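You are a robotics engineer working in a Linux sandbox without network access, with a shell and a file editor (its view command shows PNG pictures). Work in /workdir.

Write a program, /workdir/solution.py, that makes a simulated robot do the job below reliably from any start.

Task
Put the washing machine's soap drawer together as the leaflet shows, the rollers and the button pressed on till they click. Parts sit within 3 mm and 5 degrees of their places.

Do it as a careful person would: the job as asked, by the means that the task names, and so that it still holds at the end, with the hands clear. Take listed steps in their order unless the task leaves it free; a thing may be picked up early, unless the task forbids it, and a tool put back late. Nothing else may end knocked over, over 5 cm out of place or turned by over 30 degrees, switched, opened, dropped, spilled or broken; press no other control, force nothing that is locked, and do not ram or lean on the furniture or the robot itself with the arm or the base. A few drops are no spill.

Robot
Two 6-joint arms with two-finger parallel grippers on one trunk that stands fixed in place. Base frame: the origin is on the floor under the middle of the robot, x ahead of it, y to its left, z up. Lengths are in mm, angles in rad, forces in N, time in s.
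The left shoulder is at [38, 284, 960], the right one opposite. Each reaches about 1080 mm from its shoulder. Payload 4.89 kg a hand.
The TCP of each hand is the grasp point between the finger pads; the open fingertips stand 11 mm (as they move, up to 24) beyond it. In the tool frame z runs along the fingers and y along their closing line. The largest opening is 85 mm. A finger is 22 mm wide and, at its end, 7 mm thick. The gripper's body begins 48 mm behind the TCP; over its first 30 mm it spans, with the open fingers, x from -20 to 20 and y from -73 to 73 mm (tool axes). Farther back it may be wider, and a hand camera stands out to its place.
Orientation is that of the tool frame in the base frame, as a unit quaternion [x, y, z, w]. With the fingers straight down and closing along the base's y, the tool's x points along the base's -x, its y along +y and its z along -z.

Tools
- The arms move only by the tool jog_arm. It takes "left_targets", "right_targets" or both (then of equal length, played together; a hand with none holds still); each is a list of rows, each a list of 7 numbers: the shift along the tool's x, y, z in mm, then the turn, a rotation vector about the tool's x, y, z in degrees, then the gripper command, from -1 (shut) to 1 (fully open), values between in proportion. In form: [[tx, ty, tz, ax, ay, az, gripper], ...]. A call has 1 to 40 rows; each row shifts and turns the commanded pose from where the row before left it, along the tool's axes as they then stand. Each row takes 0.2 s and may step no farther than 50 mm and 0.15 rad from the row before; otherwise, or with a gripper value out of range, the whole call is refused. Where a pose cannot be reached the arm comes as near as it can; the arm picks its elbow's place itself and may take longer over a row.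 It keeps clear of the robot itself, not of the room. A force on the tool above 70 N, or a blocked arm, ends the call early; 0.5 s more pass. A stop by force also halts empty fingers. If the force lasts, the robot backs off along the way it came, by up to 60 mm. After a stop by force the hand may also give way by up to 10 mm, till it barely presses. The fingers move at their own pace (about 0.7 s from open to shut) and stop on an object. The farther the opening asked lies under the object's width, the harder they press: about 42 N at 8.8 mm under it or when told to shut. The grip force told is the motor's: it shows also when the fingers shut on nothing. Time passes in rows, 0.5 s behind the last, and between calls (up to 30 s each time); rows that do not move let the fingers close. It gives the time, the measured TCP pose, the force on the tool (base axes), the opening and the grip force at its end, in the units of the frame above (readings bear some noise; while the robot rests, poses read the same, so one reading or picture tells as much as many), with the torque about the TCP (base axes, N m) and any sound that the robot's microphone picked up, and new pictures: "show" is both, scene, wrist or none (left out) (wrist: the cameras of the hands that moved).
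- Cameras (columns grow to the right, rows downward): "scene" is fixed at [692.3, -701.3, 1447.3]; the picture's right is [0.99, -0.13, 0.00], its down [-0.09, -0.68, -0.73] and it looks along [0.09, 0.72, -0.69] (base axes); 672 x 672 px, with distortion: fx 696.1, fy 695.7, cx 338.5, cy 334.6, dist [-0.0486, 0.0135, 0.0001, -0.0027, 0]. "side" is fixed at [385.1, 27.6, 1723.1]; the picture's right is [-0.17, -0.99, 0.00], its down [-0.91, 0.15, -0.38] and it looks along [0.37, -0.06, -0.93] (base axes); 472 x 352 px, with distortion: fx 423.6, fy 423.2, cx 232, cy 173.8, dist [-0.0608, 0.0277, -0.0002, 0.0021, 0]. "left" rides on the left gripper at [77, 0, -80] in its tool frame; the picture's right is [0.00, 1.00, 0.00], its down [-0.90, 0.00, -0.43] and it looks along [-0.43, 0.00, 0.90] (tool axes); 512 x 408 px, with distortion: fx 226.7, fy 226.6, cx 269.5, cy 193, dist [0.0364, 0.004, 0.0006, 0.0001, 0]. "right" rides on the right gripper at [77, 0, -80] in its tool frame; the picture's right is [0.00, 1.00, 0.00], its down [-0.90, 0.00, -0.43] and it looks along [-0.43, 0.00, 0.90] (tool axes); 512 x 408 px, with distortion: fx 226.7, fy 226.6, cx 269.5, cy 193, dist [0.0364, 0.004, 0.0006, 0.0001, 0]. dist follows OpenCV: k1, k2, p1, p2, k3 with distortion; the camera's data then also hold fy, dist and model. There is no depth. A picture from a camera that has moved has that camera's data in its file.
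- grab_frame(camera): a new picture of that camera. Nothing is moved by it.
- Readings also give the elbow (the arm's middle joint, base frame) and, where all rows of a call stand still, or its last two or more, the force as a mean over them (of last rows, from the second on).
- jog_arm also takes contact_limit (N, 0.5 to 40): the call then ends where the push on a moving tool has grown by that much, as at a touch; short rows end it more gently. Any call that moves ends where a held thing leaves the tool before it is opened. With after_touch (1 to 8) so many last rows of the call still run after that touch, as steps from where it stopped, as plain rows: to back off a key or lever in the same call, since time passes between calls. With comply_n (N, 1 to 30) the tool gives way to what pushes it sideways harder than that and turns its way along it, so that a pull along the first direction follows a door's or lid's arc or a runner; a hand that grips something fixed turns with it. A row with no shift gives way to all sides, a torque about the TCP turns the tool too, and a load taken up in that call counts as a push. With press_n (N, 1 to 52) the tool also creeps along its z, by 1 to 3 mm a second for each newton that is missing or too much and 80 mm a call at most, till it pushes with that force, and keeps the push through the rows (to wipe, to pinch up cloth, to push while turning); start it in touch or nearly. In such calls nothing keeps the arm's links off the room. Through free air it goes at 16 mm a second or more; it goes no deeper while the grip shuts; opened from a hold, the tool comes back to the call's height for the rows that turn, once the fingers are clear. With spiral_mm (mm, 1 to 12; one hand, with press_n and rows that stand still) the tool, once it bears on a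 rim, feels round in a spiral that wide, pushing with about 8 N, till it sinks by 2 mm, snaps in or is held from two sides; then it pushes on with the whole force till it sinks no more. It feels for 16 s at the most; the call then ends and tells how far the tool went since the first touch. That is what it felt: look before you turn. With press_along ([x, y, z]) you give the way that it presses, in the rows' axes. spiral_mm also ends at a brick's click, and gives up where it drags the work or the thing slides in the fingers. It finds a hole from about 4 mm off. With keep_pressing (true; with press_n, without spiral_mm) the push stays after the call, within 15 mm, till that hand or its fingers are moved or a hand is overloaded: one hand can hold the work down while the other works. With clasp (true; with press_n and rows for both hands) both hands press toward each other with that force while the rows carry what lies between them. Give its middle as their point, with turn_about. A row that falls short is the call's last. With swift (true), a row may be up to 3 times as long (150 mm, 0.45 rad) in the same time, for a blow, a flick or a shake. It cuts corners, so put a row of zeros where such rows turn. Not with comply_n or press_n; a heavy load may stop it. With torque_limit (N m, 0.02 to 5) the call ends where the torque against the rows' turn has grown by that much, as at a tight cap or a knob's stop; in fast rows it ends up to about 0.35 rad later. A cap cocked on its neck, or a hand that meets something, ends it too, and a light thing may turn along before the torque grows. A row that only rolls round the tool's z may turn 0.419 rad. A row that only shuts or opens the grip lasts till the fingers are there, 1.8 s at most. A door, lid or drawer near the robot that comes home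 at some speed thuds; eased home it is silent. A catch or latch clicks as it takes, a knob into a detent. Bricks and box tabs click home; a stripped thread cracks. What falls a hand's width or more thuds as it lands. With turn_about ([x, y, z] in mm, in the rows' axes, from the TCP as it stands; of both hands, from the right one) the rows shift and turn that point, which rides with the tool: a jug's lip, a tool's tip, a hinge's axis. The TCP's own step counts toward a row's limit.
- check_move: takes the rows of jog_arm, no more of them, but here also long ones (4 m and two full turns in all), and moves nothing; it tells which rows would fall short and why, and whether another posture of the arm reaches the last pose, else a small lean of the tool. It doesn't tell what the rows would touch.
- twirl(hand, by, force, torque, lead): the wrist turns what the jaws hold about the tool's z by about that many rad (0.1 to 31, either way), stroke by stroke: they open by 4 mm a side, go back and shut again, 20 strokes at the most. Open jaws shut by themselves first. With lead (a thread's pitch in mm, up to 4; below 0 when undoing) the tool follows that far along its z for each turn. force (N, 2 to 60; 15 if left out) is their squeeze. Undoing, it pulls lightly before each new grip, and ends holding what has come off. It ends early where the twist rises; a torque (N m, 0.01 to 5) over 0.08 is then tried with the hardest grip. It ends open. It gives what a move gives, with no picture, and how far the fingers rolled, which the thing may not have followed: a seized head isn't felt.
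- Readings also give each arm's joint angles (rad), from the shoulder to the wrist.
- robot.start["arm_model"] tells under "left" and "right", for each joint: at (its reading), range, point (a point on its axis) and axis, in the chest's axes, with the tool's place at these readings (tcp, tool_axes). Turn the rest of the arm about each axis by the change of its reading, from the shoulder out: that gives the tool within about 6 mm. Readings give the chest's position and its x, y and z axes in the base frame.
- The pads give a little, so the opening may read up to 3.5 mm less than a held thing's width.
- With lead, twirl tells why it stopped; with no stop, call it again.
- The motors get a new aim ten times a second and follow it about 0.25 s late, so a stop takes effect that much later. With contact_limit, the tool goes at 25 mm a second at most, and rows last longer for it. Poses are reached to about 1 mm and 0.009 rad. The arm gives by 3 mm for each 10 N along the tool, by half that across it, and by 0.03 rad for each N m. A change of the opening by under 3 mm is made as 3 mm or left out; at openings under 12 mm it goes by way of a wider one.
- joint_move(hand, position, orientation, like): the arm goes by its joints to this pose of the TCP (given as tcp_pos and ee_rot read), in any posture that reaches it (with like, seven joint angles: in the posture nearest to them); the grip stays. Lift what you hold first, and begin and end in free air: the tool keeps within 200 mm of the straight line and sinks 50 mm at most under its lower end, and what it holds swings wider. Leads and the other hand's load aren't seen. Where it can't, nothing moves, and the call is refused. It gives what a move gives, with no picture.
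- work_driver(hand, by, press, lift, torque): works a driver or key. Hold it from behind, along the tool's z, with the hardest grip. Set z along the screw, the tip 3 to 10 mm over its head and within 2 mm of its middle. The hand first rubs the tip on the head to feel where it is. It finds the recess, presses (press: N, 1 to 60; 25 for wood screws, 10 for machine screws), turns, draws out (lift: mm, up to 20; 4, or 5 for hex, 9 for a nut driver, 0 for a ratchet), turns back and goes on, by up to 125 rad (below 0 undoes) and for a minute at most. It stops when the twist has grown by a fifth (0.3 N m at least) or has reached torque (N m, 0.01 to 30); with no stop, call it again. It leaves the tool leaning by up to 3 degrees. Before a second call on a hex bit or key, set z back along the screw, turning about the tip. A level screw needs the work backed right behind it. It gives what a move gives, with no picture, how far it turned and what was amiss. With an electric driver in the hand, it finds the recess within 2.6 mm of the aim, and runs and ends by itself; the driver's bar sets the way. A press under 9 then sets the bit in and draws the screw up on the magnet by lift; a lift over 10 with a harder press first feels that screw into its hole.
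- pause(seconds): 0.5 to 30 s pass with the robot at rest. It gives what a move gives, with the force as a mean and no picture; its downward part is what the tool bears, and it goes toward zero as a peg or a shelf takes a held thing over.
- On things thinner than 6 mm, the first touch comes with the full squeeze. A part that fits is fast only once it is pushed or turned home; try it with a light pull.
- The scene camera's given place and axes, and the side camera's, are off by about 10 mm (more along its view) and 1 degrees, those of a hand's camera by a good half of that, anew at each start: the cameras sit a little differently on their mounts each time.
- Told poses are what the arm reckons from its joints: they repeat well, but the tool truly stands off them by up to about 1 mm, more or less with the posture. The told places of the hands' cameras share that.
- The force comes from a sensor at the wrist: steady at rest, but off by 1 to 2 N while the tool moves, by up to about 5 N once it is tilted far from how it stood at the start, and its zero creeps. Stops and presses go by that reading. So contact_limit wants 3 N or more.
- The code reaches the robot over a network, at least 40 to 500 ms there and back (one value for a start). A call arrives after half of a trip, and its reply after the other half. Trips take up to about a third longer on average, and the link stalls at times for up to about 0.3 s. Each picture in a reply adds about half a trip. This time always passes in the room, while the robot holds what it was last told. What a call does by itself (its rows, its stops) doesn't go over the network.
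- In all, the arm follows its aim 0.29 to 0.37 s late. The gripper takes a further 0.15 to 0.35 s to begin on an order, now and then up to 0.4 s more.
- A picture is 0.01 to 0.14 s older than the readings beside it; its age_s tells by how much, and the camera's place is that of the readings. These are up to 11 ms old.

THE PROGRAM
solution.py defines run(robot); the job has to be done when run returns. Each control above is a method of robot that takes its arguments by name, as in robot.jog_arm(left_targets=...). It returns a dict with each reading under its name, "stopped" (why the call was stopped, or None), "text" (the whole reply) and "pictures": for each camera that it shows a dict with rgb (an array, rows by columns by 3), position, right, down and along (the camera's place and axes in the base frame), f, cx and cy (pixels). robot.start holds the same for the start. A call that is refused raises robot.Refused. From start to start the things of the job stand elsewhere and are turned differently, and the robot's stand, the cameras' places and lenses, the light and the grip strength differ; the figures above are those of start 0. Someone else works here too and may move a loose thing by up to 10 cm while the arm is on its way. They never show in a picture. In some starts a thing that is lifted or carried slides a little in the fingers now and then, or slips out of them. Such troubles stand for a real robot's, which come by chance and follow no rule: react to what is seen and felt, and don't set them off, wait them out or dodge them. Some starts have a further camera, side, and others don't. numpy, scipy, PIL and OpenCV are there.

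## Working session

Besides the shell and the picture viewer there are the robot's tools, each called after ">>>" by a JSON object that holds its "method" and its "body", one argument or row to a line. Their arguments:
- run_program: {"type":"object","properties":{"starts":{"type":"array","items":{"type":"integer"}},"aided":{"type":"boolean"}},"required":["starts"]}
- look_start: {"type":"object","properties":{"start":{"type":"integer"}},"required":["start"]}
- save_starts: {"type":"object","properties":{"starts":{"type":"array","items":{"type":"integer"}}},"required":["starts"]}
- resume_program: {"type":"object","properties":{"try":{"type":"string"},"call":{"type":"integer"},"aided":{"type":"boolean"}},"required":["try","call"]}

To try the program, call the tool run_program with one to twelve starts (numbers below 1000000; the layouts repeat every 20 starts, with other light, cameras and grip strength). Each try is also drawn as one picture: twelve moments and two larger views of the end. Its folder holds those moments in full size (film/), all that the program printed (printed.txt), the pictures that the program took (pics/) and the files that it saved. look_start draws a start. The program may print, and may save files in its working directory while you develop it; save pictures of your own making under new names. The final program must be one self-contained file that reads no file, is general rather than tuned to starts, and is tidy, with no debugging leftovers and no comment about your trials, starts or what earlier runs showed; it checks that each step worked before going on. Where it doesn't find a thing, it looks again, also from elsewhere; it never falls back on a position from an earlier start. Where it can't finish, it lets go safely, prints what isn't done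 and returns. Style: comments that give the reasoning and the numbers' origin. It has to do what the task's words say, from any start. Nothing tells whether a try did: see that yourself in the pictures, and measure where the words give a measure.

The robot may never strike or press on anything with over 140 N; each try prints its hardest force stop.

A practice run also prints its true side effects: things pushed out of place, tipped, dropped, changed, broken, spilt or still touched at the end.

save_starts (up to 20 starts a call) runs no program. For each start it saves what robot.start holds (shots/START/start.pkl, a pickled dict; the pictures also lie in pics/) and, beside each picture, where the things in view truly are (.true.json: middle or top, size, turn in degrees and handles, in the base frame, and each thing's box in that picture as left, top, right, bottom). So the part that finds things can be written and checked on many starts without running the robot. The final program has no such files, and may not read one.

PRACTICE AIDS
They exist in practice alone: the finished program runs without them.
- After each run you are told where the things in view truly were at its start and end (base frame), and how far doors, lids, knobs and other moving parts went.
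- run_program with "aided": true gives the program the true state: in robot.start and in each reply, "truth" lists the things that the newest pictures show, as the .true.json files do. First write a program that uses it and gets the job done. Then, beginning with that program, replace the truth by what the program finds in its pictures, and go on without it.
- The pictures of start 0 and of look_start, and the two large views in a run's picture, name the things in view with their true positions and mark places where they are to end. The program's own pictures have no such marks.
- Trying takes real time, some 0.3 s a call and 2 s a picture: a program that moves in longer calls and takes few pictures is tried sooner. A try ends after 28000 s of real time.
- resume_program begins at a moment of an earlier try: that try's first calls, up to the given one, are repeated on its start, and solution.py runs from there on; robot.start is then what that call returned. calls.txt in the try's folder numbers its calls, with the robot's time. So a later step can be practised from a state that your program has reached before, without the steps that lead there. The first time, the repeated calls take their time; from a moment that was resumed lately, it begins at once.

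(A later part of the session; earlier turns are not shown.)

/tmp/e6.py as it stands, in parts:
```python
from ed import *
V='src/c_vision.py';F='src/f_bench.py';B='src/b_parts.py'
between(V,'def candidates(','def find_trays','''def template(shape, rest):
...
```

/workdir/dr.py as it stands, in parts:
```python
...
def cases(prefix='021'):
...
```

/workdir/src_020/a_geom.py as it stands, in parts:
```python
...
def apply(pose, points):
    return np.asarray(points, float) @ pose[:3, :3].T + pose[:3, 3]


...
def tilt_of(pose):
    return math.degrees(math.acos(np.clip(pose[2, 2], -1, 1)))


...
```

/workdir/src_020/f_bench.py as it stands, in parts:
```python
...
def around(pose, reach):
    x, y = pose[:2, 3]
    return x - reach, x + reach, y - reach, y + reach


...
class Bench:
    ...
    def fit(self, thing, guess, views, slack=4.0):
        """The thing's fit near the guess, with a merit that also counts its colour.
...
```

```bash
cd /workdir && cat src/g_plan.py
```

```text
# ---------------------------------------------------------------------------
# Choosing how to hold and how to press
# ---------------------------------------------------------------------------

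GAP = 6.0      # room on either side of a part while the fingers come down or leave
AWKWARD = 5.0  # a plan costs about 1 with upright fingers, and this much with them pitched by 25 degrees
ARM = Shape([box((50, 100), (-26, 26), (-112, -60)), lathe((45, -110), (60, -130), (60, -220), count=12)], spacing=5.0)


def clearance(tool, width, solids, table):
    """The least room (mm) between the gripper with its camera, and the bench with the solids on it."""
    shape = hand_shape(width)
    points = apply(tool, np.vstack([shape.points, shape.skin, ARM.points, ARM.skin]))
    room = points[:, 2].min() - table
    for shape, pose in solids:
        corners = apply(pose, shape.corners)
        near = points[((points > corners.min(0) - 8) & (points < corners.max(0) + 8)).all(1)]
        if len(near):
            room = min(room, -shape.depth(apply(inv(pose), near)).max())
    return room


def facings(thing, point, closing):
    """Poses at a point of the thing with the fingers down, for each way round that makes a difference."""
    return [posed(point, math.degrees(math.atan2(-sign * closing[0], sign * closing[1])))
            for sign in ((1,) if thing.fold > 1 else (1, -1))]


def grasps(thing):
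    """(cost, tool pose in the thing's frame, width): deep and upright ones cost least.

    The fingers may pitch about their closing line, which takes the wrist nearer to the shoulder.
    """
    for point, closing, width in thing.pinches:
        for facing, pitch in itertools.product(facings(thing, point, closing), range(-40, 41, 8)):
            for depth in (13, 10, 7.5, 5.5, 4):
                # The lower corner of a pitched fingertip goes that deep below the pinch point.
                beyond = (depth - 11 * abs(math.sin(math.radians(pitch)))) / math.cos(math.radians(pitch))
                if beyond > -1:
                    yield (abs(pitch) / 12 + 10 / (beyond + 4),
                           facing @ turn(y=pitch) @ shift(z=beyond - tip_of(width)), width)


def touches(thing, spots):
    """(cost, tool pose in the thing's frame) with the shut fingertips, or their lower edge, on a spot."""
    for point, closing in spots:
        for facing, pitch in itertools.product(facings(thing, point, closing), range(-32, 33, 8)):
            yield abs(pitch) / 8, facing @ turn(y=pitch) @ shift(x=11 * np.sign(pitch), z=-tip_of(0))


def pose_cost(hand, tool, margin):
    """Infinite out of reach, and high with a stretched arm, a wound-up wrist or the camera far ahead."""
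    stretch, roll, _ = hand.posture(shift(z=30) @ tool)
    if stretch > LONGEST_STRETCH - 0.006 * margin or abs(roll) > WIDEST_ROLL - 5 * margin:
        return math.inf
    # The leaflet stands close behind the things and slopes away by over 0.6 mm for each mm of height.
    camera = apply(tool, CAMERA)
    ahead = camera[0] + 25 - tool[0, 3] - 0.6 * (camera[2] - 25 - hand.table)
    return 25 * max(stretch - 0.93, 0) + (roll / 120) ** 2 + max(ahead - 25, 0) / 12


def best_turn(hand, thing, pose, grasp, openings, solids, spare=0, margin=1):
    """The cheapest of the thing's like poses for this grasp: (cost, turn, how far above it to let go).

    With margin 1 there is a millimetre to spare all round, with 0 the hand may just brush past.
    """
    options = sorted((pose_cost(hand, pose @ like @ grasp, margin) + short / 4, k, short)
                     for k, like in enumerate(thing.turns) for short in {0, min(2.5, spare), spare / 2, spare})
    best = (math.inf, None, 0)
    for cost, k, short in options:
        if cost >= best[0]:
            break
        tool = shift(z=short) @ pose @ thing.turns[k] @ grasp
        room = math.inf
        for opening in openings:
            if room > 1.5 * margin - 0.5:
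                room = min(room, clearance(tool, opening, solids, hand.table))
        cost += max(4 / max(room, 0.1) - 1, 0)
        if room > 1.5 * margin - 0.5 and cost < best[0]:
            best = (cost, thing.turns[k], short)
    return best


Plan = collections.namedtuple("Plan", "cost hand turn grasp width", defaults=(math.inf, None, None, None, 0))


def plan_move(bench, thing, start, goal, spare=0, margin=1):
    """The cheapest way to take the thing that is in reach and clear of everything at both ends."""
    solids = bench.obstacles(thing)
    best = Plan()
    for cost, grasp, width in sorted(grasps(thing), key=lambda option: option[0]):
        for hand in bench.hands:
            if cost < best.cost:
                openings = (width + 2 * GAP, width)
                pick_cost, like, _ = best_turn(hand, thing, start, grasp, openings, solids, 0, margin)
                if cost + pick_cost < best.cost:
                    total = cost + pick_cost + best_turn(hand, thing, goal, grasp, openings, solids, spare, margin)[0]
                    if total < best.cost:
                        best = Plan(total, hand, like, grasp, width)
    return best


def free_spots(bench, part):
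    """Poses in which the part can stand on a tray, square to it and 2 cm clear of other things."""
    for (shape, pose), quarter in itertools.product(bench.trays, range(max(4 // part.fold, 1))):
        rest = turn(z=90 * quarter)
        room = shape.corners.max(0)[:2] - np.abs(apply(rest, part.shape.corners)).max(0)[:2]
        if room.min() > 9:
            for x, y in itertools.product(*(np.unique(np.linspace(-1, 1, 4) * max(side - 25, 0)) for side in room)):
                spot = pose @ shift(x, y, FLOOR) @ rest
                if all(other.depth(apply(inv(place) @ spot, part.shape.points)).max() < -20
                       for other, place in bench.solids() + bench.holders):
                    yield spot


def plan_stopover(bench, part, margin):
    """The best of the free spots that lie nearest to both shoulders: (cost of the harder leg, first leg, spot)."""
    spots = sorted(free_spots(bench, part), key=lambda spot: max(np.linalg.norm(spot[:3, 3] - hand.base) for hand in bench.hands))
    best = (math.inf, Plan(), None)
    for spot in spots[:8]:
        plan = plan_move(bench, part, part.pose, spot, 0, margin)
        if plan.cost < best[0] - 0.5:
            cost = max(plan.cost, plan_move(bench, part, spot, part.home, part.spare, margin).cost)
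            best = min(best, (cost, plan, spot), key=lambda option: option[0])
    return best


def plan_way(bench, part):
    """The plan for the part's next move, and the spot where that ends if it is not yet the seat.

    A part that one hand can hardly both take and put in is passed on by way of a tray.
    """
    for margin in (1, 0):
        direct = plan_move(bench, part, part.pose, part.home, part.spare, margin)
        if direct.cost > AWKWARD:
            cost, plan, spot = plan_stopover(bench, part, margin)
            if cost + 1.5 < direct.cost:
                return plan, spot
        if direct.hand:
            return direct, None
    raise Trouble("it can't be reached")


def plan_touch(bench, thing, pose, spots, hands):
    """The cheapest way to set fingertips on one of the spots of the thing in this pose."""
    solids = bench.obstacles(thing)
    best = Plan()
    for cost, touch in sorted(touches(thing, spots), key=lambda option: option[0]):
        for hand in hands:
            if cost < best.cost:
                more, like, _ = best_turn(hand, thing, pose, touch, [0], solids)
                if cost + more < best.cost:
                    best = Plan(cost + more, hand, like, touch)
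    return best


def arms_apart(*hands_and_tools):
    """The least distance between the two arms' middle lines and cameras at these tool poses."""
    lines = []
    for hand, tool in hands_and_tools:
        joints = hand.posture(tool)[2] + [apply(tool, CAMERA)]
        lines.append(np.vstack([along(start, end, 20) for start, end in zip(joints, joints[1:])]))
    return np.linalg.norm(lines[0][:, None] - lines[1], axis=2).min()


def plan_press(bench, part):
    """Plans for the hand that presses on the part and, if need be, for one that holds the shell down.

    The rollers' pins stand outside the shell's foot, so a push of over 25 N on them would tip it.
    The other hand then rests on the opposite wall.
    """
    side = part.seat[1, 3] if part.host is bench.shell else 0
    if abs(side) < 78:
        return plan_touch(bench, part, part.home, part.presses, bench.hands), None
    best, least = (Plan(), None), math.inf
    for presser, holder in itertools.permutations(bench.hands):
        press = plan_touch(bench, part, part.home, part.presses, [presser])
        for x, closing in itertools.product((-70, 0, 70), (X, Y)) if press.hand else ():
            hold = plan_touch(bench, bench.shell, bench.shell.pose, [((x, -np.sign(side) * 76.5, 40), closing)], [holder])
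            if hold.hand:
                # The arms' links are up to 120 mm thick.
                apart = arms_apart((presser, part.home @ press.turn @ press.grasp), (holder, bench.shell.pose @ hold.grasp))
                cost = press.cost + hold.cost + max(220 - apart, 0) / 20
                if apart > 140 and cost < least:
                    best, least = (press, hold), cost
    return best
```

```bash
cd /workdir && cat src/h_job.py
```

```text
# ---------------------------------------------------------------------------
# The job
# ---------------------------------------------------------------------------

ATTEMPTS = 7
HARDEST_PUSH = 57.0  # N: push fits take 45 at most, and the robot stops by itself at 70
# Millimetres aside for one try after another that ends on a rim; the tightest fits leave under 1 mm of play.
OFFSETS = ((0, 0), (0, 0), (1, 0), (-1, 0), (0, 1), (0, -1), (1.2, 1.2), (-1.2, -1.2), (1.2, -1.2), (-1.2, 1.2))


def lowest(shape, pose):
    return apply(pose, shape.corners)[:, 2].min()


class Load:
    """A thing in a hand. held is its pose in the tool frame, origin the pose that it was taken from."""

    def __init__(self, thing, plan):
        self.thing, self.hand, self.width = thing, plan.hand, plan.width
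        self.origin = thing.pose @ plan.turn
        # Shutting pads centre and square the thing, but leave it where it is within their plane.
        missed = step_between(np.eye(4), inv(self.hand.tool) @ self.origin @ plan.grasp, np.zeros(3))
        self.held = self.taken = nudged(inv(plan.grasp), missed * [1, 0, 1, 0, 1, 0], np.zeros(3))

    @property
    def pose(self):
        return self.hand.tool @ self.held

    @property
    def hang(self):
        return self.hand.tool[2, 3] - lowest(self.thing.shape, self.pose)

    @property
    def is_held(self):
        """The pads give by up to 3.5 mm; on nothing they shut further."""
        return max(self.width - 4.5, 1.5) < self.hand.width < self.width + 1.5

    def check(self):
        if not self.is_held:
            raise Trouble("it is not in the fingers")

    def tool_for(self, pose):
        return pose @ inv(self.held)

    def look(self, *poses, **options):
        """Takes a picture like Hand.look, and finds in it how the thing sits in the fingers now."""
        view = self.hand.look(*poses, **options)
        self.check()
        pads = np.array([0, 0, tip_of(self.width) - 4])
        down = unit(-view.tool[2, :3] * [1, 0, 1])
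        axes = view.tool[:3, :3] @ np.c_[np.cross(Y, down), Y, down]

        def fit_from(slide, pitch, sigma):
            # Between flat pads a thing can only slide in their plane and pitch about the closing line.
            guess = view.tool @ nudged(self.taken, np.r_[slide * down, 0, pitch, 0], pads)
            pose = Fit(self.thing.shape, guess, [view], sigma, axes=axes).pose
            return closeness(self.thing.shape, pose, view), inv(view.tool) @ pose

        score, held = fit_from(0, 0, (0.4, 0.4, 0.5, 0.3, 0.3, 0.3))
        if score < 0.88:
            # Freer fits score up to 0.1 better by chance alone; after a real slide they gain twice that.
            better, slid = max((fit_from(slide, pitch, (1, 0.4, 2, 0.4, 3, 0.4))
                                for slide in (-4, 0, 4, 8) for pitch in range(-12, 13, 6)), key=lambda fit: fit[0])
            note("   other", better - score, step_between(self.taken, slid, apply(inv(self.taken), pads)))
            if better > score + 0.12:
                note("SLID")
                score, held = better, slid
                self.taken = slid
        note("held", score, step_between(self.taken, held, apply(inv(self.taken), pads)), view.width)
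        self.held = held
        view.in_the_way.append((self.thing.shape, view.tool @ self.held, 0.5))
        return view


class Job(Bench):

    def __init__(self, robot):
        super().__init__(robot)
        self.load = None

    def take(self, thing, plan):
        """Looks at the thing from close by, twice, and shuts the fingers on it."""
        hand, grasp = plan.hand, plan.turn @ plan.grasp
        self.use(hand)
        hand.opening = OPEN
        spot = apply(thing.pose @ grasp, [0, 0, tip_of(plan.width)])
        views = [hand.look(*self.travel(hand, hand.viewing(spot, thing.pose @ grasp, hand.table + 125, slant=14)))]
        self.confirm(thing, views)
        rise = apply(thing.pose, thing.shape.corners)[:, 2].max() + 30 - (thing.pose @ grasp)[2, 3]
        views.append(hand.look(*self.travel(hand, shift(z=rise) @ thing.pose @ grasp)))
        self.confirm(thing, views)
        hand.opening = plan.width + 2 * GAP
        hand.move(shift(z=rise) @ thing.pose @ grasp, rest=3)
        if hand.move(thing.pose @ grasp, speed=25, contact_limit=5):
            note("met", step_between(thing.pose @ grasp, hand.tool, np.zeros(3)), hand.force)
            beyond = box((-11, 11), (hand.width / 2, hand.width / 2 + 7), tip_of(hand.width) + np.array([0, 20]))
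            self.snags.append((thing.pose[:3, 3], Shape(mirrored(beyond)), hand.tool))
            raise Trouble("the fingers met something")
        hand.grip(plan.width - 10)
        note("gripped", hand.width, hand.force, step_between(thing.pose @ grasp, hand.tool, np.zeros(3)))
        self.load = Load(thing, plan)
        self.load.check()
        return self.load

    def confirm(self, thing, views):
        """Refines the thing's pose, provided that the newest picture shows it where it was."""
        newest = self.fit(thing, thing.pose, views[-1:])
        note("confirm", newest.merit, newest.quality, newest.count, newest.pose)
        moved = np.linalg.norm((newest.pose - thing.pose)[:2, 3])
        if newest.merit < 0.42 or len(views) > 1 and moved > 2.5:
            raise Trouble("it is not where it was")
        self.set_pose(thing, self.fit(thing, newest.pose, views).pose if len(views) > 1 else newest.pose)

    def lift(self, load):
        hand = load.hand
        height = hand.table + CLEAR - lowest(load.thing.shape, load.pose)
        hand.rise(20, speed=50)
        load.look(hand.within_reach(shift(z=height - 20) @ hand.aim))

    def let_go(self):
        load, self.load = self.load, None
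        load.hand.relax()
        load.thing.pose = load.pose
        load.hand.grip(max(load.width, load.hand.width) + 2 * GAP)
        load.hand.rise(45)

    def set_down(self, load, pose):
        hand, goal = load.hand, load.tool_for(pose)
        if np.linalg.norm(hand.aim[:3, 3] - goal[:3, 3]) > 4:
            load.look(*self.travel(hand, shift(z=25) @ goal, load.hang))
            hand.move(shift(z=22) @ load.tool_for(pose), speed=40)
            hand.move(shift(z=-2) @ load.tool_for(pose), speed=15, contact_limit=4)
        self.let_go()

    def turn_for(self, load, pose, spare=0):
        """Which way round to put the load in this pose, as it is held now, and how far above it to let go."""
        cost, like, short = best_turn(load.hand, load.thing, pose, inv(load.held), (load.width + 2 * GAP, load.width),
                                      self.obstacles(load.thing), spare, margin=0)
        note("seat", cost, short)
        if like is None:
            raise Trouble("it can't be put there as it is held")
        return like, short

    def free_hands(self):
        """After trouble: puts back what hangs in a hand, lets go of what stands, and takes the hands straight up."""
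        load = self.load
        if load and load.is_held and load.thing is not self.shell and not load.thing.is_in_line(load.pose):
            self.set_down(load, load.origin)
        elif load:
            self.let_go()
        for hand in self.hands:
            if hand.aim[2, 3] < hand.table + CLEAR + 30:
                hand.rise(hand.table + CLEAR + 35 - hand.aim[2, 3])

    def draw_shell_nearer(self):
        """Slides the shell 4 cm toward the robot if its far end is hard to reach.

        That is so where the pins take fingers pitched by over 16 degrees, or the panel a stretched arm.
        """
        panel = self.parts[-1]
        note("reach", [plan_press(self, part)[0].cost for part in self.parts if part.clicks])
        if (max(plan_press(self, part)[0].cost for part in self.parts if part.clicks) < 2.3
                and (panel.pose is None or plan_move(self, panel, panel.pose, panel.home).cost < AWKWARD)):
            return
        others = self.obstacles(self.shell)

        def room(pose):
            return min([8] + [-shape.depth(apply(inv(other) @ pose, SHELL.points)).max() for shape, other in others])

        for _ in range(2):
            goal = max((shift(-40, y) @ self.shell.pose for y in (0, 10, -10)), key=room)
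            plan = plan_move(self, self.shell, self.shell.pose, goal)
            note("draw", room(goal), goal, plan.cost)
            if not plan.hand or room(goal) < 2:
                return
            load = None
            try:
                load = self.take(self.shell, plan)
                load.hand.move(load.tool_for(goal), speed=25, contact_limit=15)
            except Trouble as trouble:
                print("shell: %s" % trouble)
            self.free_hands()
            self.find_shell(plan.hand)
            if load:
                return

    def share_out(self, part):
        """Of two like parts that are still loose, gives each seat the one that is easier to bring there."""
        def effort(which):
            return min(plan_move(self, which, which.pose, which.home).cost, 2 * AWKWARD)

        for twin in self.parts:
            if twin is not part and part.is_like(twin) and twin.pose is not None and not twin.fitted:
                before = effort(part) + effort(twin)
                part.pose, twin.pose = twin.pose, part.pose
                if effort(part) + effort(twin) >= before:
                    part.pose, twin.pose = twin.pose, part.pose

    def line_up(self, load, seat):
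        """Brings the part over its seat and looks from two heights. Returns whether the shell is there."""
        part, hand = load.thing, load.hand

        def over(height):
            return hand.within_reach(load.tool_for(shift(z=height) @ part.host.pose @ seat))

        high = max(part.entry + 15, hand.table + CLEAR - part.home[2, 3])
        if not self.refit_shell([load.look(*self.travel(hand, over(high), load.hang))]):
            return False
        view = load.look(over(part.entry + 5), speed=25, contact_limit=6)
        if hand.reply["stopped"]:
            view = load.look(shift(z=10) @ hand.aim, speed=40)
        if not self.refit_shell([view]):
            return False
        if part.host is not self.shell:
            fit = Fit(part.host.shape, part.host.pose, [view], (1, 1, 0.3, 0.1, 0.1, 1.5), (3, 2), self.solids(part.host, part))
            note("host", fit.quality, fit.count, inv(self.shell.pose) @ fit.pose)
            if fit.quality > 0.5:
                self.set_pose(part.host, fit.pose)
        return True

    def lower(self, load, goal, short):
        """Lowers the part toward the goal and pushes it in. Returns whether it got past the rims."""
        part, hand = load.thing, load.hand

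        def height():
            return load.pose[2, 3] - goal[2, 3]

        hand.move(load.tool_for(shift(z=max(height(), part.entry + 4)) @ goal), speed=25, rest=3)
        idle, clicks = hand.force, hand.clicks
        touched = hand.move(load.tool_for(shift(z=short or -2) @ goal), speed=15, contact_limit=6)
        note("lowered", touched, inv(goal) @ load.pose, hand.force - idle, hand.reply["stopped"])
        load.check()
        if height() > part.guided:
            hand.push(idle, part.probe, lambda: height() < part.guided)
        if height() > max(part.guided, short + 1) and not self.is_wedged(hand, idle):
            note("on a rim", inv(goal) @ load.pose)
            hand.rise(part.entry + 5 - height(), speed=40)
            return False
        if touched or not short:
            hand.push(idle, part.firm, lambda: height() < (short or -1.5) or hand.clicks > clicks)
        note("pushed", inv(goal) @ load.pose)
        part.clicked = hand.clicks > clicks
        return True

    def is_wedged(self, hand, idle):
        """Whether the held part sticks in the shell. If so, the shell's weight (3 N) is felt on a slight lift."""
        hand.relax()
        hand.move(shift(z=3.5) @ hand.aim, speed=20, rest=3)
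        wedged = hand.force[2] - idle[2] < -1.9
        note("wedged?", hand.force - idle)
        if wedged:
            hand.move(shift(z=-3.5) @ hand.aim, speed=20, rest=1)
        return wedged

    def place(self, load):
        part, hand = load.thing, load.hand
        for offset in OFFSETS:
            like, short = self.turn_for(load, part.home, part.spare)
            if not self.line_up(load, part.seat @ like):
                self.find_shell(hand)
            elif self.lower(load, shift(*offset) @ part.home @ like, short):
                self.let_go()
                part.fitted = True
                return
        raise Trouble("it does not go in")

    def inspect(self, part, hand):
        """Looks at a fitted part from two sides. Returns how far it stands above its seat."""
        self.use(hand)
        hand.opening = OPEN
        middle = apply(part.home, part.shape.middle)
        views = [hand.look(*self.travel(hand, hand.viewing(middle, hand.aim, hand.table + 130, slant=slant)))
                 for slant in (32, 5)]
        if not self.refit_shell(views):
            self.find_shell(hand)
            raise Trouble("the shell was moved")
        height = part.pose[2, 3] - part.home[2, 3]
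        fit = max((Fit(part.shape, shift(z=z) @ part.home, views, (2, 2, 4, 3, 3, 3), (6, 3, 2), self.solids(part))
                   for z in sorted({0, round(max(height, 0)), *range(5, part.entry, 5)})),
                  key=lambda fit: fit.quality - 0.003 * abs(fit.pose[2, 3] - part.home[2, 3]))
        colour = colour_match(part.shape, part.colour, fit.pose, views, self.solids(part))
        note("inspect", fit.quality, colour, fit.count, step_between(part.home, fit.pose, part.shape.middle))
        if fit.quality < 0.45 or colour < 0.3 or not part.is_in_line(fit.pose):
            part.fitted = False
            raise Trouble("it is not on its seat")
        part.pose = fit.pose
        return step_between(part.home, fit.pose, part.shape.middle)[2]

    def touch(self, hand, goal):
        """Sets the fingertips down on something that is about at the goal. Returns the idle force."""
        hand.move(shift(z=hand.aim[2, 3] - goal[2, 3]) @ goal, rest=3)
        idle = hand.force
        if not hand.move(shift(z=-5) @ goal, speed=17, contact_limit=4):
            raise Trouble("the fingertips found nothing to press on")
        note("touch", hand.name, goal, hand.tool[2, 3] - goal[2, 3])
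        return idle

    def press(self, part):
        """Presses the part home from above with the fingertips. Returns the hand and the height that it felt."""
        plan, hold = plan_press(self, part)
        hand = plan.hand
        if not hand:
            raise Trouble("it can't be reached")
        self.use(hand)
        hand.opening = 0
        view = hand.look(*self.travel(hand, shift(z=max(part.entry + 10, 30)) @ part.home @ plan.turn @ plan.grasp))
        if not self.refit_shell([view]):
            self.find_shell(hand)
            raise Trouble("the shell was moved")
        if hold:
            wall = self.shell.pose @ hold.grasp
            hold.hand.opening = 0
            hold.hand.move(*self.travel(hold.hand, shift(z=30) @ wall))
            hold.hand.push(self.touch(hold.hand, wall), 7, lambda: hold.hand.tool[2, 3] < wall[2, 3] - 3)
        goal, clicks = part.home @ plan.turn @ plan.grasp, hand.clicks
        idle = self.touch(hand, goal)

        def height():
            return hand.tool[2, 3] - goal[2, 3]

        if part.clicks:
            hand.push(idle, HARDEST_PUSH, lambda: height() < -3 or hand.clicks > clicks)
            part.clicked = hand.clicks > clicks or hand.force[2] - idle[2] > HARDEST_PUSH and height() < 0.8
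        else:
            hand.push(idle, HARDEST_PUSH, lambda: height() < 0.6)
            hand.push(idle, min(hand.force[2] - idle[2] + 8, HARDEST_PUSH), lambda: height() < -2)
        felt = height()
        note("pressed", felt, hand.force - idle, hand.clicks - clicks)
        hand.relax()
        hand.rise(40)
        return hand, felt

    def see_home(self, part, hand):
        """Checks a part that has been put in, and presses on it if it stands high or has not clicked."""
        height = self.inspect(part, hand)
        if height > 1.8 or part.clicks and not part.clicked:
            hand, felt = self.press(part)
            height = self.inspect(part, hand)
            # The touch gauges the height better than the camera does.
            if felt > 2 or height > 3.5 or part.clicks and not part.clicked:
                raise Trouble("it is not home")

    def fit_in(self, part):
        """Puts the part in and sees it home. After trouble it looks how things stand and goes on from there."""
        hand, part.done = self.nearest_hand(part.home[:3, 3]), False
        for attempt in range(ATTEMPTS):
            try:
                self.free_hands()
                if not part.fitted and (attempt or part.pose is None):
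                    self.look_for(part, part.pose)
                    part.fitted = part.is_in_line(part.pose)
                if not part.fitted:
                    self.share_out(part)
                    plan, stopover = plan_way(self, part)
                    note("=====", part.name, plan.hand.name, plan.cost, plan.grasp, stopover)
                    hand, load = plan.hand, self.take(part, plan)
                    part.handled = True
                    self.lift(load)
                    if stopover is not None:
                        self.set_down(load, stopover @ self.turn_for(load, stopover)[0])
                        continue
                    self.place(load)
                self.see_home(part, hand)
                part.done = True
                return
            except Trouble as trouble:
                print("%s: %s" % (part.name, trouble))
                note("TROUBLE", part.name, trouble)
        raise Trouble("gave up on the " + part.name)


    def look_over(self):
        """Looks at the whole drawer once more. A part that no longer shows on its seat is seen to again."""
        middle = apply(self.shell.pose, SHELL.middle)
        hand = self.nearest_hand(middle)
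        self.use(hand)
        hand.opening = OPEN
        views = [hand.look(*self.travel(hand, pose)) for pose in self.look_round(hand, middle, 160, slant=14)]
        if not self.refit_shell(views):
            self.find_shell(hand)
        # The covers hide the inserts and the tubes, and can only lie right if those do.
        for part in self.parts:
            if part.shape not in (INSERT, TUBE):
                fit = Fit(part.shape, part.home, views, (2, 2, 3, 3, 3, 3), (4, 3, 2), self.solids(part))
                note("over", part.name, fit.quality, fit.count, step_between(part.home, fit.pose, part.shape.middle))
                if fit.quality < 0.45 or fit.pose[2, 3] > part.home[2, 3] + 4 or not part.is_in_line(fit.pose):
                    self.fit_in(part)

    def assemble(self):
        self.survey()
        self.draw_shell_nearer()
        for part in self.parts:
            self.fit_in(part)
        self.look_over()

    def withdraw(self):
        """Ends with empty hands, well clear of the bench."""
        for _ in range(3):
            try:
                self.free_hands()
                for hand in self.hands:
                    self.park(hand)
                return
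            except Trouble as trouble:
                print(trouble)


def run(robot):
    job = Job(robot)
    try:
        job.assemble()
    except Trouble as trouble:
        print("Stopped: %s." % trouble)
    job.withdraw()
    missing = [part.name for part in job.parts if not part.done]
    print("Not done: %s." % ", ".join(missing) if missing else "The soap drawer is put together.")
```

```bash
cd /workdir && cat dbg.py exp6.py exp8.py dr.py ed.py mk.sh dev.py sv.py; cat chk.py
```

```text
# ---- development only ----
import pickle, time
np.set_printoptions(precision=2, suppress=True, linewidth=220)
def _f(a):
    if isinstance(a, np.ndarray) and a.shape == (4, 4):
        if a[2, 2] < -0.3: return '<%.1f %.1f %.1f yaw %.1f lean %s>' % (*a[:3, 3], yaw_of(turn(*-lean_of(a)) @ a @ DOWN), lean_of(a)[:2].round(1))
        return '<%.2f %.2f %.2f yaw %.2f rv %s>' % (*a[:3, 3], yaw_of(a), rotvec(a @ turn(0, 0, -yaw_of(a)))[:2])
    if isinstance(a, (float, np.floating)): return '%.2f' % a
    if isinstance(a, (tuple, list)): return '(' + ' '.join(_f(b) for b in a) + ')'
    return str(a)
VIEWS = []
LOG = open("log.txt", "w")
def note(*a):
    if a: print('[%d]' % (len(VIEWS) - 1), *[_f(b) for b in a], file=LOG, flush=True)
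_vi = View.__init__
def _init(self, picture, hand, tool, width):
    _vi(self, picture, hand, tool, width)
    self.index = len(VIEWS)
    VIEWS.append(dict(picture, hand=hand.name, tcp=tool[:3, 3].copy(), R=tool[:3, :3].copy(), w=width, mount=hand.mount.copy(),
                      truth=hand.reply.get('truth') if hasattr(hand, 'reply') else None))
View.__init__ = _init
def dump(**extra): pickle.dump(dict(views=VIEWS, **extra), open('D.pkl', 'wb'))
class Counting:
    def __init__(s, robot): s._r = robot; s.n = 0; s.start = robot.start; s.Refused = robot.Refused
    def __getattr__(s, name):
        f = getattr(s._r, name)
        def call(*a, **k):
            s.n += 1; return f(*a, **k)
        return call
STATES = {}
def checkpoint(b, tag):
    n = b.hands[0].robot.n
    STATES[n] = dict(tag=tag, hands=[{k: getattr(h, k) for k in ('mount', 'table', 'aim', 'opening')} for h in b.hands], shell=b.shell.pose,
                     parts=[(p.pose, p.fitted) for p in b.parts], trays=b.trays)
    STATES[n]['holders'] = [p for s, p in b.holders]
    STATES[n]['trays'] = [(s.corners.max(0)[:2], p) for s, p in b.trays]
    note('checkpoint', n, tag); pickle.dump(STATES, open('S.pkl', 'wb'))
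def restore(b, run, n):
    s = pickle.load(open('/workdir/runs/%s/S.pkl' % run, 'rb'))[n]
    for h, d in zip(b.hands, s['hands']): h.__dict__.update(d)
    b.shell.pose = s['shell']; b.trays = [(tray(*c), p) for c, p in s['trays']]
    for p, (pose, f) in zip(b.parts, s['parts']): p.pose, p.fitted = pose, f
    b.hands[0].robot.n = n; b.holders = [(HOLDER, p) for p in s.get('holders', [])]
    for p in b.parts: p.done = p.handled = p.clicked = p.fitted
_ll = Load.look
def _look(self, *a, **k):
    v = _ll(self, *a, **k)
    VIEWS[-1]['belief'] = (self.thing.name, v.tool @ self.held, self.taken)
    return v
Load.look = _look
RESUME=None
_run=run;_fit=Job.fit_in;_init0=Job.__init__;_draw=Job.draw_shell_nearer;_over=Job.look_over;_survey=Job.survey
JOB=[]
def _i(self,robot): _init0(self,robot);JOB.append(self)
def _fi(self,p):
    if RESUME and p.done and not getattr(self,'over',0): return
    checkpoint(self,p.name);_fit(self,p)
def _d(self):
    self.s0=self.shell.pose
    if RESUME and any(p.fitted for p in self.parts): return
    checkpoint(self,'draw');_draw(self)
def _o(self): self.over=1;checkpoint(self,'end');_over(self)
Job.__init__=_i;Job.fit_in=_fi;Job.draw_shell_nearer=_d;Job.look_over=_o
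if RESUME: Job.survey=lambda self: restore(self,*RESUME)
def run(robot):
    t0=time.time()
    try: _run(Counting(robot))
    finally:
        b=JOB[0];dump(mounts={h.name:h.mount for h in b.hands},shell=b.shell.pose,shell0=getattr(b,'s0',None))
    print('real',round(time.time()-t0),'cpu',round(time.process_time()),'views',len(VIEWS))
def wide(b,hand,point,height):
    return [hand.viewing(point, posed(point, yaw, lean), hand.table + height, 6) for yaw, lean in ((40,(-18,-8,0)),(0,(0,-24,0)),(-40,(18,-8,0)),(0,(0,8,0)))]
def run(robot):
    b=Job(Counting(robot));t0=time.time();drops=[]
    rng=np.random.default_rng(int(robot.start['pictures']['scene']['rgb'].astype(int).sum()))
    try:
        b.survey();b.draw_shell_nearer()
        mode=rng.integers(3)
        for k,p in enumerate(b.parts):
            try:
                if k<2 and (mode or k==0 and rng.random()<0.3) or mode and k==2+mode-1:
                    checkpoint(b,p.name);b.fit_in(p);continue
                if p.host is not b.shell and not p.host.fitted: p.host,p.seat=b.shell,p.host.seat@p.seat
                checkpoint(b,p.name)
                plan,stop=plan_way(b,p);hand=plan.hand
                load=b.take(p,plan);b.lift(load)
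                like,_=b.turn_for(load,p.home,p.spare)
                high=max(p.entry+15,hand.table+CLEAR-p.home[2,3])
                goal=hand.within_reach(load.tool_for(shift(z=high)@p.home@like))
                rows=hand.rows(b.travel(hand,goal,load.hang),SPEED)
                n=int(min(rng.uniform(0,1.25),1)*len(rows))
                hand.opening=min(OPEN,load.width+14)
                rows=(rows+[hand.row()]*4)[:n+4]
                for r in rows[max(n-1,0):]: r[6]=2*hand.opening/OPEN-1
                try: hand.jog(rows)
                except Trouble as e: note('drop stop',e)
                near=load.pose;b.load=None;p.pose=None;p.handled=True
                hand.rise(45)
                hand=b.nearest_hand(near[:3,3]);b.use(hand);hand.opening=OPEN
                point=np.r_[near[:2,3],hand.table+20]
                vs=[hand.look(*b.travel(hand,q)).index for q in wide(b,hand,point,170)]
                drops.append(dict(k=k,near=near,views=vs,shell=b.shell.pose,parts=[(q.pose,q.fitted) for q in b.parts],trays=[(s.corners.max(0)[:2],q) for s,q in b.trays],holders=[q for s,q in b.holders],table=hand.table,share=n/len(rows)))
                note('DROP',p.name,near,n,len(rows))
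            except Trouble as e:
                note('TROUBLE',p.name,e);b.free_hands()
    except Trouble as e: print('TROUBLE',e)
    finally: dump(mounts={h.name:h.mount for h in b.hands},shell=b.shell.pose,drops=drops)
    print('real',round(time.time()-t0),'drops',len(drops))
from dev import *
NAMES=['pink bleach insert','blue softener insert','white siphon tube','white siphon tube','pink bleach cover','blue softener cover','grey prewash comb','blue liquid flap','black guide roller','black guide roller','orange release button','white front panel']
def cases(prefix='021'):
    for r in sorted(glob.glob(f'/workdir/runs/{prefix}*')):
        run=r.split('/')[-1];D=pickle.load(open(r+'/D.pkl','rb'))
        fr=FakeRobot();fr.start=pickle.load(open(f'/workdir/shots/{int(run.split("start")[1])%20}/start.pkl','rb'))
        for d in D['drops']:
            b=Job(fr);hs={h.name:h for h in b.hands}
            for n,h in hs.items(): h.mount=D['mounts'][n];h.table=d['table']
            b.shell.pose=d['shell'];b.trays=[(tray(*c),p) for c,p in d['trays']];b.holders=[(HOLDER,p) for p in d['holders']]
            for p,(pose,f) in zip(b.parts,d['parts']): p.pose,p.fitted=pose,f
            part=b.parts[d['k']];part.handled=True
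            views=[mkview(D['views'][i],hs) for i in d['views']]
            T=[t for i in d['views'][::-1] for t in D['views'][i]['truth'] or [] if t['name']==NAMES[d['k']]]
            before=[t['centre'] for v in D['views'][:d['views'][0]-1] for t in v['truth'] or [] if t['name']==NAMES[d['k']]]
            T=[t for t in T if not any(np.abs(np.subtract(t['centre'],c)).max()<1.5 for c in before)] or T
            t=min(T,key=lambda t:np.linalg.norm(np.subtract(t['centre'][:2],d['near'][:2,3]))) if T else None
            yield run,b,part,views,d,t
if __name__=='__main__':
    ims=[]
    for n,(run,b,part,views,d,t) in enumerate(cases()):
        print(n,run[4:],part.name[:13],'%.2f'%d['share'],t and (t['centre'],'tilt',t['tilt'],'off %.0f'%np.linalg.norm(np.subtract(t['centre'][:2],d['near'][:2,3]))))
        c=np.array(t['centre'] if t else np.r_[d['near'][:2,3],750.],float);v=views[1]
        q=v.project(c[None])[0];s=90 if part.shape is PANEL else 50
        im=cv2.resize(cv2.getRectSubPix(v.rgb[:,:,::-1].astype(np.uint8),(2*s,2*s),(float(np.clip(q[0],0,511)),float(np.clip(q[1],0,407)))),(200,200),interpolation=cv2.INTER_CUBIC)[::-1,::-1]
        ims.append(cv2.putText(np.ascontiguousarray(im),str(n),(3,18),0,0.6,(0,0,255),2))
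    mont(ims,10,'/workdir/v/a.png')
def sub(path, old, new, count=1):
    s=open(path).read()
    assert s.count(old)==count, (path, old, s.count(old))
    open(path,'w').write(s.replace(old,new))
def between(path, start, end, new):
    s=open(path).read()
    assert s.count(start)==1, (start, s.count(start))
    a=s.index(start); b=s.index(end,a) if end else len(s)
    open(path,'w').write(s[:a]+new+s[b:])
#!/bin/bash
cat /workdir/src/*.py "$@" > /workdir/solution.py
import glob,pickle,sys,time,types
for f in sorted(glob.glob('/workdir/src/*.py')): exec(compile(open(f).read(),f,'exec'))
from mont import mont
np.set_printoptions(precision=2,suppress=True,linewidth=200)
class H:
    def __init__(s): s.mount=np.eye(4)
def mkview(p,hands):
    T=shift(*p['tcp']);T[:3,:3]=p['R'];return View(p,hands[p['hand']],T,p['w'])
def draw(view,items,s=2,crop=None,reach=2,hand=False):
    im=cv2.resize(view.rgb[:,:,::-1].clip(0,255).astype(np.uint8),None,fx=s,fy=s,interpolation=cv2.INTER_CUBIC)
    allp=[]
    for sh,pose in items:
        pts,ac,miss,h=measure_edges(sh,pose,view,reach,[o for o in items if o[1] is not pose])
        if not len(pts): continue
        for q,m,hh in zip(view.project(pts),miss,h):
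            c=(0,255,0) if abs(m)<0.9 and hh>5 else (0,0,255);allp.append(q)
            cv2.circle(im,tuple(((q+0.5)*s-0.5).round().astype(int).tolist()),1,c,-1)
    if hand:
        sh=hand_shape(view.width)
        for q in view.project(apply(view.tool,sh.points[sh.edges_seen(apply(inv(view.tool),view.camera[:3,3]))])): cv2.circle(im,tuple(((q+0.5)*s-0.5).round().astype(int).tolist()),1,(0,255,255),-1)
    if crop and allp:
        c=((np.min(allp,0)+np.max(allp,0))/2*s).astype(int);im=cv2.getRectSubPix(im,(crop,crop),(float(c[0]),float(c[1])))
    return np.ascontiguousarray(im[::-1,::-1])
def ps(T): return '(%.2f %.2f %.2f) yaw %.2f rv %s'%(*T[:3,3],yaw_of(T),rotvec(T@turn(0,0,-yaw_of(T)))[:2])
def note(*a): pass
class FakeRobot: pass
def load(run,start=0):
    D=pickle.load(open(f'/workdir/runs/{run}/D.pkl','rb'))
    r=FakeRobot();r.start=pickle.load(open(f'/workdir/shots/{start}/start.pkl','rb'))
    b=Bench(r);hs={h.name:h for h in b.hands}
    for n,h in hs.items(): h.mount=D['mounts'][n];h.table=739.9
    return b,[mkview(p,hs) for p in D['views']],D
import sys,pickle,cv2,numpy as np
from mont import mont
D=pickle.load(open(f'/workdir/runs/{sys.argv[1]}/D.pkl','rb'));ks=list(map(int,sys.argv[3:]));s=float(sys.argv[2])
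ims=[cv2.putText(cv2.resize(np.ascontiguousarray(D['views'][k]['rgb'][::-1,::-1,::-1]),None,fx=s,fy=s,interpolation=cv2.INTER_CUBIC),str(k),(5,30),0,1,(0,0,255),2) for k in ks]
mont(ims,max(1,min(len(ks),int(2000/(512*s)))),'/workdir/v/a.png')
import pickle,sys,glob,numpy as np
seat={'blue softener insert':[(-50,0,766)],'pink bleach insert':[(36.5,0,766)],'white siphon tube':[(-50,0,780),(36.5,0,780)],'blue softener cover':[(-50,0,788.5)],'pink bleach cover':[(36.5,0,788.5)],
'blue liquid flap':[(32,50.4,772)],'grey prewash comb':[(-18,-50.4,772)],'white front panel':[(-114,0,774)],'black guide roller':[(93,92,769.6),(93,-92,769.6)],'orange release button':[(90,0,784)]}
for r in sorted(glob.glob(f'runs/{sys.argv[1]}*')):
    D=pickle.load(open(r+'/D.pkl','rb'));T=D['views'][-1]['truth']
    if not T: continue
    sh=[t for t in T if 'shell' in t['name']]
    if not sh: print(r,'no shell');continue
    sh=sh[0];a=np.radians(sh['yaw']+90)
    if D.get('shell') is not None: a=np.arctan2(D['shell'][1,0],D['shell'][0,0])
    R=np.array([[np.cos(a),np.sin(a)],[-np.sin(a),np.cos(a)]]);s=''
    for t in T:
        if t['name'] in seat:
            p=np.r_[R@(np.array(t['centre'][:2])-sh['centre'][:2]),t['centre'][2]]
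            e=min((p-np.array(q) for q in seat[t['name']]),key=np.linalg.norm)
            s+=' %s%.1f/%d'%(''.join(w[0] for w in t['name'].split()),np.linalg.norm(e),t['tilt'])
    print(r[5:],s)
```

```bash
cd /workdir && sed -i "s#V='src/c_vision.py'#V='src/d_search.py'#" /tmp/e6.py && PYTHONPATH=. python3 /tmp/e6.py && nproc && cat > t18.py <<'E'
from dr import *
import os
mod=int(sys.argv[1]);rem=int(sys.argv[2]);only=list(map(int,sys.argv[3:]))
def err(part,fit,t):
    c=apply(fit.pose,part.shape.middle)
    return np.linalg.norm(c-t['centre']),abs(tilt_of(fit.pose)-t['tilt'])
for n,(run,b,part,views,d,t) in enumerate(cases()):
    if n%mod!=rem or only and n not in only: continue
    if t is None or t['centre'][2]<700: 
        gone=True
    else: gone=False
    t0=time.time()
    fits=b.search_fallen(part,views,around(d['near'],130))
    dt=time.time()-t0
    if not fits: print(n,part.name[:12],'none',gone);continue
    if gone: print(n,part.name[:12],'GONE best %.2f'%fits[0].merit,'%.0fs'%dt,flush=True);continue
    es=[err(part,f,t) for f in fits];ok=[e[0]<4.5 and e[1]<10 for e in es]
    right=max([f.merit for f,o in zip(fits,ok) if o],default=0);wrong=max([f.merit for f,o in zip(fits,ok) if not o],default=0)
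    print(n,part.name[:12],'OK ' if ok[0] else 'BAD','tilt',t['tilt'],'z',t['centre'][2],'off %.0f'%np.linalg.norm(np.subtract(t['centre'][:2],d['near'][:2,3])),'err %.1f %.0f'%es[0],'right %.2f wrong %.2f'%(right,wrong),'q %.2f c %.2f n %d'%(fits[0].quality,fits[0].colour,fits[0].count),'%.0fs'%dt,flush=True)
E
export OMP_NUM_THREADS=1 OPENBLAS_NUM_THREADS=1; (timeout 560 python3 t18.py 2 0 > /tmp/o0 2>&1 &  timeout 560 python3 t18.py 2 1 > /tmp/o1 2>&1; wait); cat /tmp/o0 /tmp/o1 | sort -n
```

```text
2
0 tube in the  BAD tilt 90 z 748.0 off 154 err 174.5 5 right 0.00 wrong 0.30 q 0.42 c 0.94 n 414 21s
1 pink cover BAD tilt 172 z 755.0 off 137 err 6.0 164 right 0.87 wrong 0.89 q 0.89 c 0.90 n 601 41s
2 blue cover OK  tilt 0 z 788.0 off 1 err 0.8 0 right 0.00 wrong 0.00 q 0.86 c 0.93 n 576 39s
3 comb BAD tilt 102 z 749.0 off 57 err 182.7 58 right 0.00 wrong 0.44 q 0.69 c 1.00 n 170 28s
4 flap BAD tilt 90 z 746.0 off 175 err 258.4 9 right 0.00 wrong 0.00 q 0.33 c 0.76 n 332 29s
5 left roller BAD tilt 180 z 751.0 off 61 err 156.5 7 right 0.00 wrong 0.51 q 0.51 c 0.59 n 197 13s
6 right roller OK  tilt 0 z 747.0 off 73 err 0.6 1 right 0.91 wrong 0.59 q 0.97 c 1.00 n 300 13s
7 button OK  tilt 0 z 752.0 off 161 err 0.8 1 right 0.88 wrong 0.79 q 0.88 c 1.00 n 96 11s
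8 panel OK  tilt 3 z 787.0 off 104 err 0.3 0 right 0.83 wrong 0.71 q 0.95 c 0.95 n 621 31s
9 tube in the  BAD tilt 0 z 774.0 off 152 err 86.2 116 right 0.00 wrong 0.26 q 0.34 c 0.77 n 461 20s
10 pink cover BAD tilt 146 z 765.0 off 64 err 129.8 22 right 0.00 wrong 0.00 q 0.39 c 0.91 n 953 38s
11 blue cover BAD tilt 180 z 750.0 off 153 err 5.1 179 right 0.82 wrong 0.88 q 0.88 c 0.82 n 799 38s
12 comb BAD tilt 66 z 779.0 off 56 err 80.2 67 right 0.00 wrong 0.00 q 0.56 c 0.85 n 174 29s
13 flap OK  tilt 90 z 746.0 off 74 err 0.4 0 right 0.89 wrong 0.61 q 0.89 c 0.99 n 438 28s
14 left roller BAD tilt 90 z 749.0 off 63 err 142.2 5 right 0.00 wrong 0.72 q 0.83 c 0.93 n 83 11s
15 right roller GONE best 0.54 13s
16 button OK  tilt 0 z 756.0 off 42 err 1.0 2 right 0.75 wrong 0.63 q 0.75 c 0.83 n 338 13s
17 panel OK  tilt 82 z 764.0 off 143 err 0.7 1 right 0.70 wrong 0.69 q 0.81 c 0.89 n 971 32s
18 tube in the  BAD tilt 36 z 769.0 off 99 err 157.9 62 right 0.00 wrong 0.26 q 0.44 c 0.99 n 487 18s
19 pink cover OK  tilt 2 z 758.0 off 141 err 1.0 1 right 0.84 wrong 0.46 q 0.84 c 0.95 n 592 34s
20 comb BAD tilt 0 z 768.0 off 69 err 180.7 174 right 0.00 wrong 0.46 q 0.73 c 1.00 n 140 25s
21 flap OK  tilt 90 z 746.0 off 96 err 1.4 0 right 0.85 wrong 0.50 q 0.85 c 0.99 n 655 32s
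22 left roller OK  tilt 0 z 751.0 off 109 err 0.8 3 right 0.67 wrong 0.58 q 0.78 c 0.99 n 282 15s
23 right roller BAD tilt 0 z 751.0 off 96 err 88.5 108 right 0.00 wrong 0.48 q 0.52 c 0.61 n 222 13s
24 button OK  tilt 180 z 752.0 off 149 err 0.5 2 right 0.93 wrong 0.67 q 0.93 c 0.93 n 229 13s
25 panel BAD tilt 90 z 751.0 off 51 err 14.4 2 right 0.00 wrong 0.31 q 0.47 c 0.86 n 1164 36s
26 blue insert OK  tilt 37 z 788.0 off 77 err 0.7 1 right 0.90 wrong 0.79 q 0.90 c 0.96 n 1614 43s
27 tube in the  BAD tilt 90 z 765.0 off 160 err 118.3 1 right 0.00 wrong 0.32 q 0.41 c 0.65 n 481 19s
28 tube in the  BAD tilt 0 z 774.0 off 4 err 1.7 180 right 0.59 wrong 0.61 q 0.76 c 0.96 n 408 18s
29 pink cover BAD tilt 2 z 751.0 off 163 err 168.0 176 right 0.00 wrong 0.00 q 0.39 c 0.91 n 1201 40s
30 comb BAD tilt 90 z 742.0 off 78 err 87.0 71 right 0.00 wrong 0.37 q 0.52 c 0.77 n 238 28s
31 flap BAD tilt 141 z 808.0 off 50 err 79.1 24 right 0.00 wrong 0.49 q 0.60 c 0.64 n 671 31s
32 left roller BAD tilt 180 z 751.0 off 33 err 114.3 78 right 0.00 wrong 0.47 q 0.59 c 0.67 n 121 11s
33 right roller BAD tilt 90 z 749.0 off 96 err 1.4 81 right 0.00 wrong 0.68 q 0.68 c 0.62 n 298 12s
34 button BAD tilt 180 z 748.0 off 86 err 28.4 37 right 0.00 wrong 0.44 q 0.49 c 0.58 n 291 11s
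35 panel GONE best 0.47 29s
36 tube in the  OK  tilt 0 z 774.0 off 52 err 0.8 0 right 0.48 wrong 0.37 q 0.82 c 0.94 n 461 20s
37 pink cover OK  tilt 31 z 759.0 off 49 err 1.0 0 right 0.69 wrong 0.45 q 0.88 c 0.98 n 758 38s
38 blue cover OK  tilt 9 z 792.0 off 3 err 0.3 1 right 0.87 wrong 0.49 q 0.92 c 1.00 n 627 35s
39 comb BAD tilt 90 z 742.0 off 80 err 214.0 69 right 0.00 wrong 0.37 q 0.59 c 0.95 n 127 25s
40 flap BAD tilt 90 z 754.0 off 309 err 322.7 4 right 0.00 wrong 0.71 q 0.76 c 0.95 n 423 28s
41 left roller BAD tilt 180 z 751.0 off 169 err 155.3 78 right 0.00 wrong 0.59 q 0.62 c 0.91 n 193 13s
42 button BAD tilt 0 z 752.0 off 166 err 1.6 179 right 0.74 wrong 0.79 q 0.79 c 0.97 n 153 12s
44 tube in the  BAD tilt 0 z 774.0 off 65 err 153.4 94 right 0.00 wrong 0.00 q 0.50 c 0.85 n 163 18s
46 blue cover OK  tilt 0 z 747.0 off 103 err 0.8 0 right 0.95 wrong 0.60 q 0.95 c 0.87 n 443 37s
```

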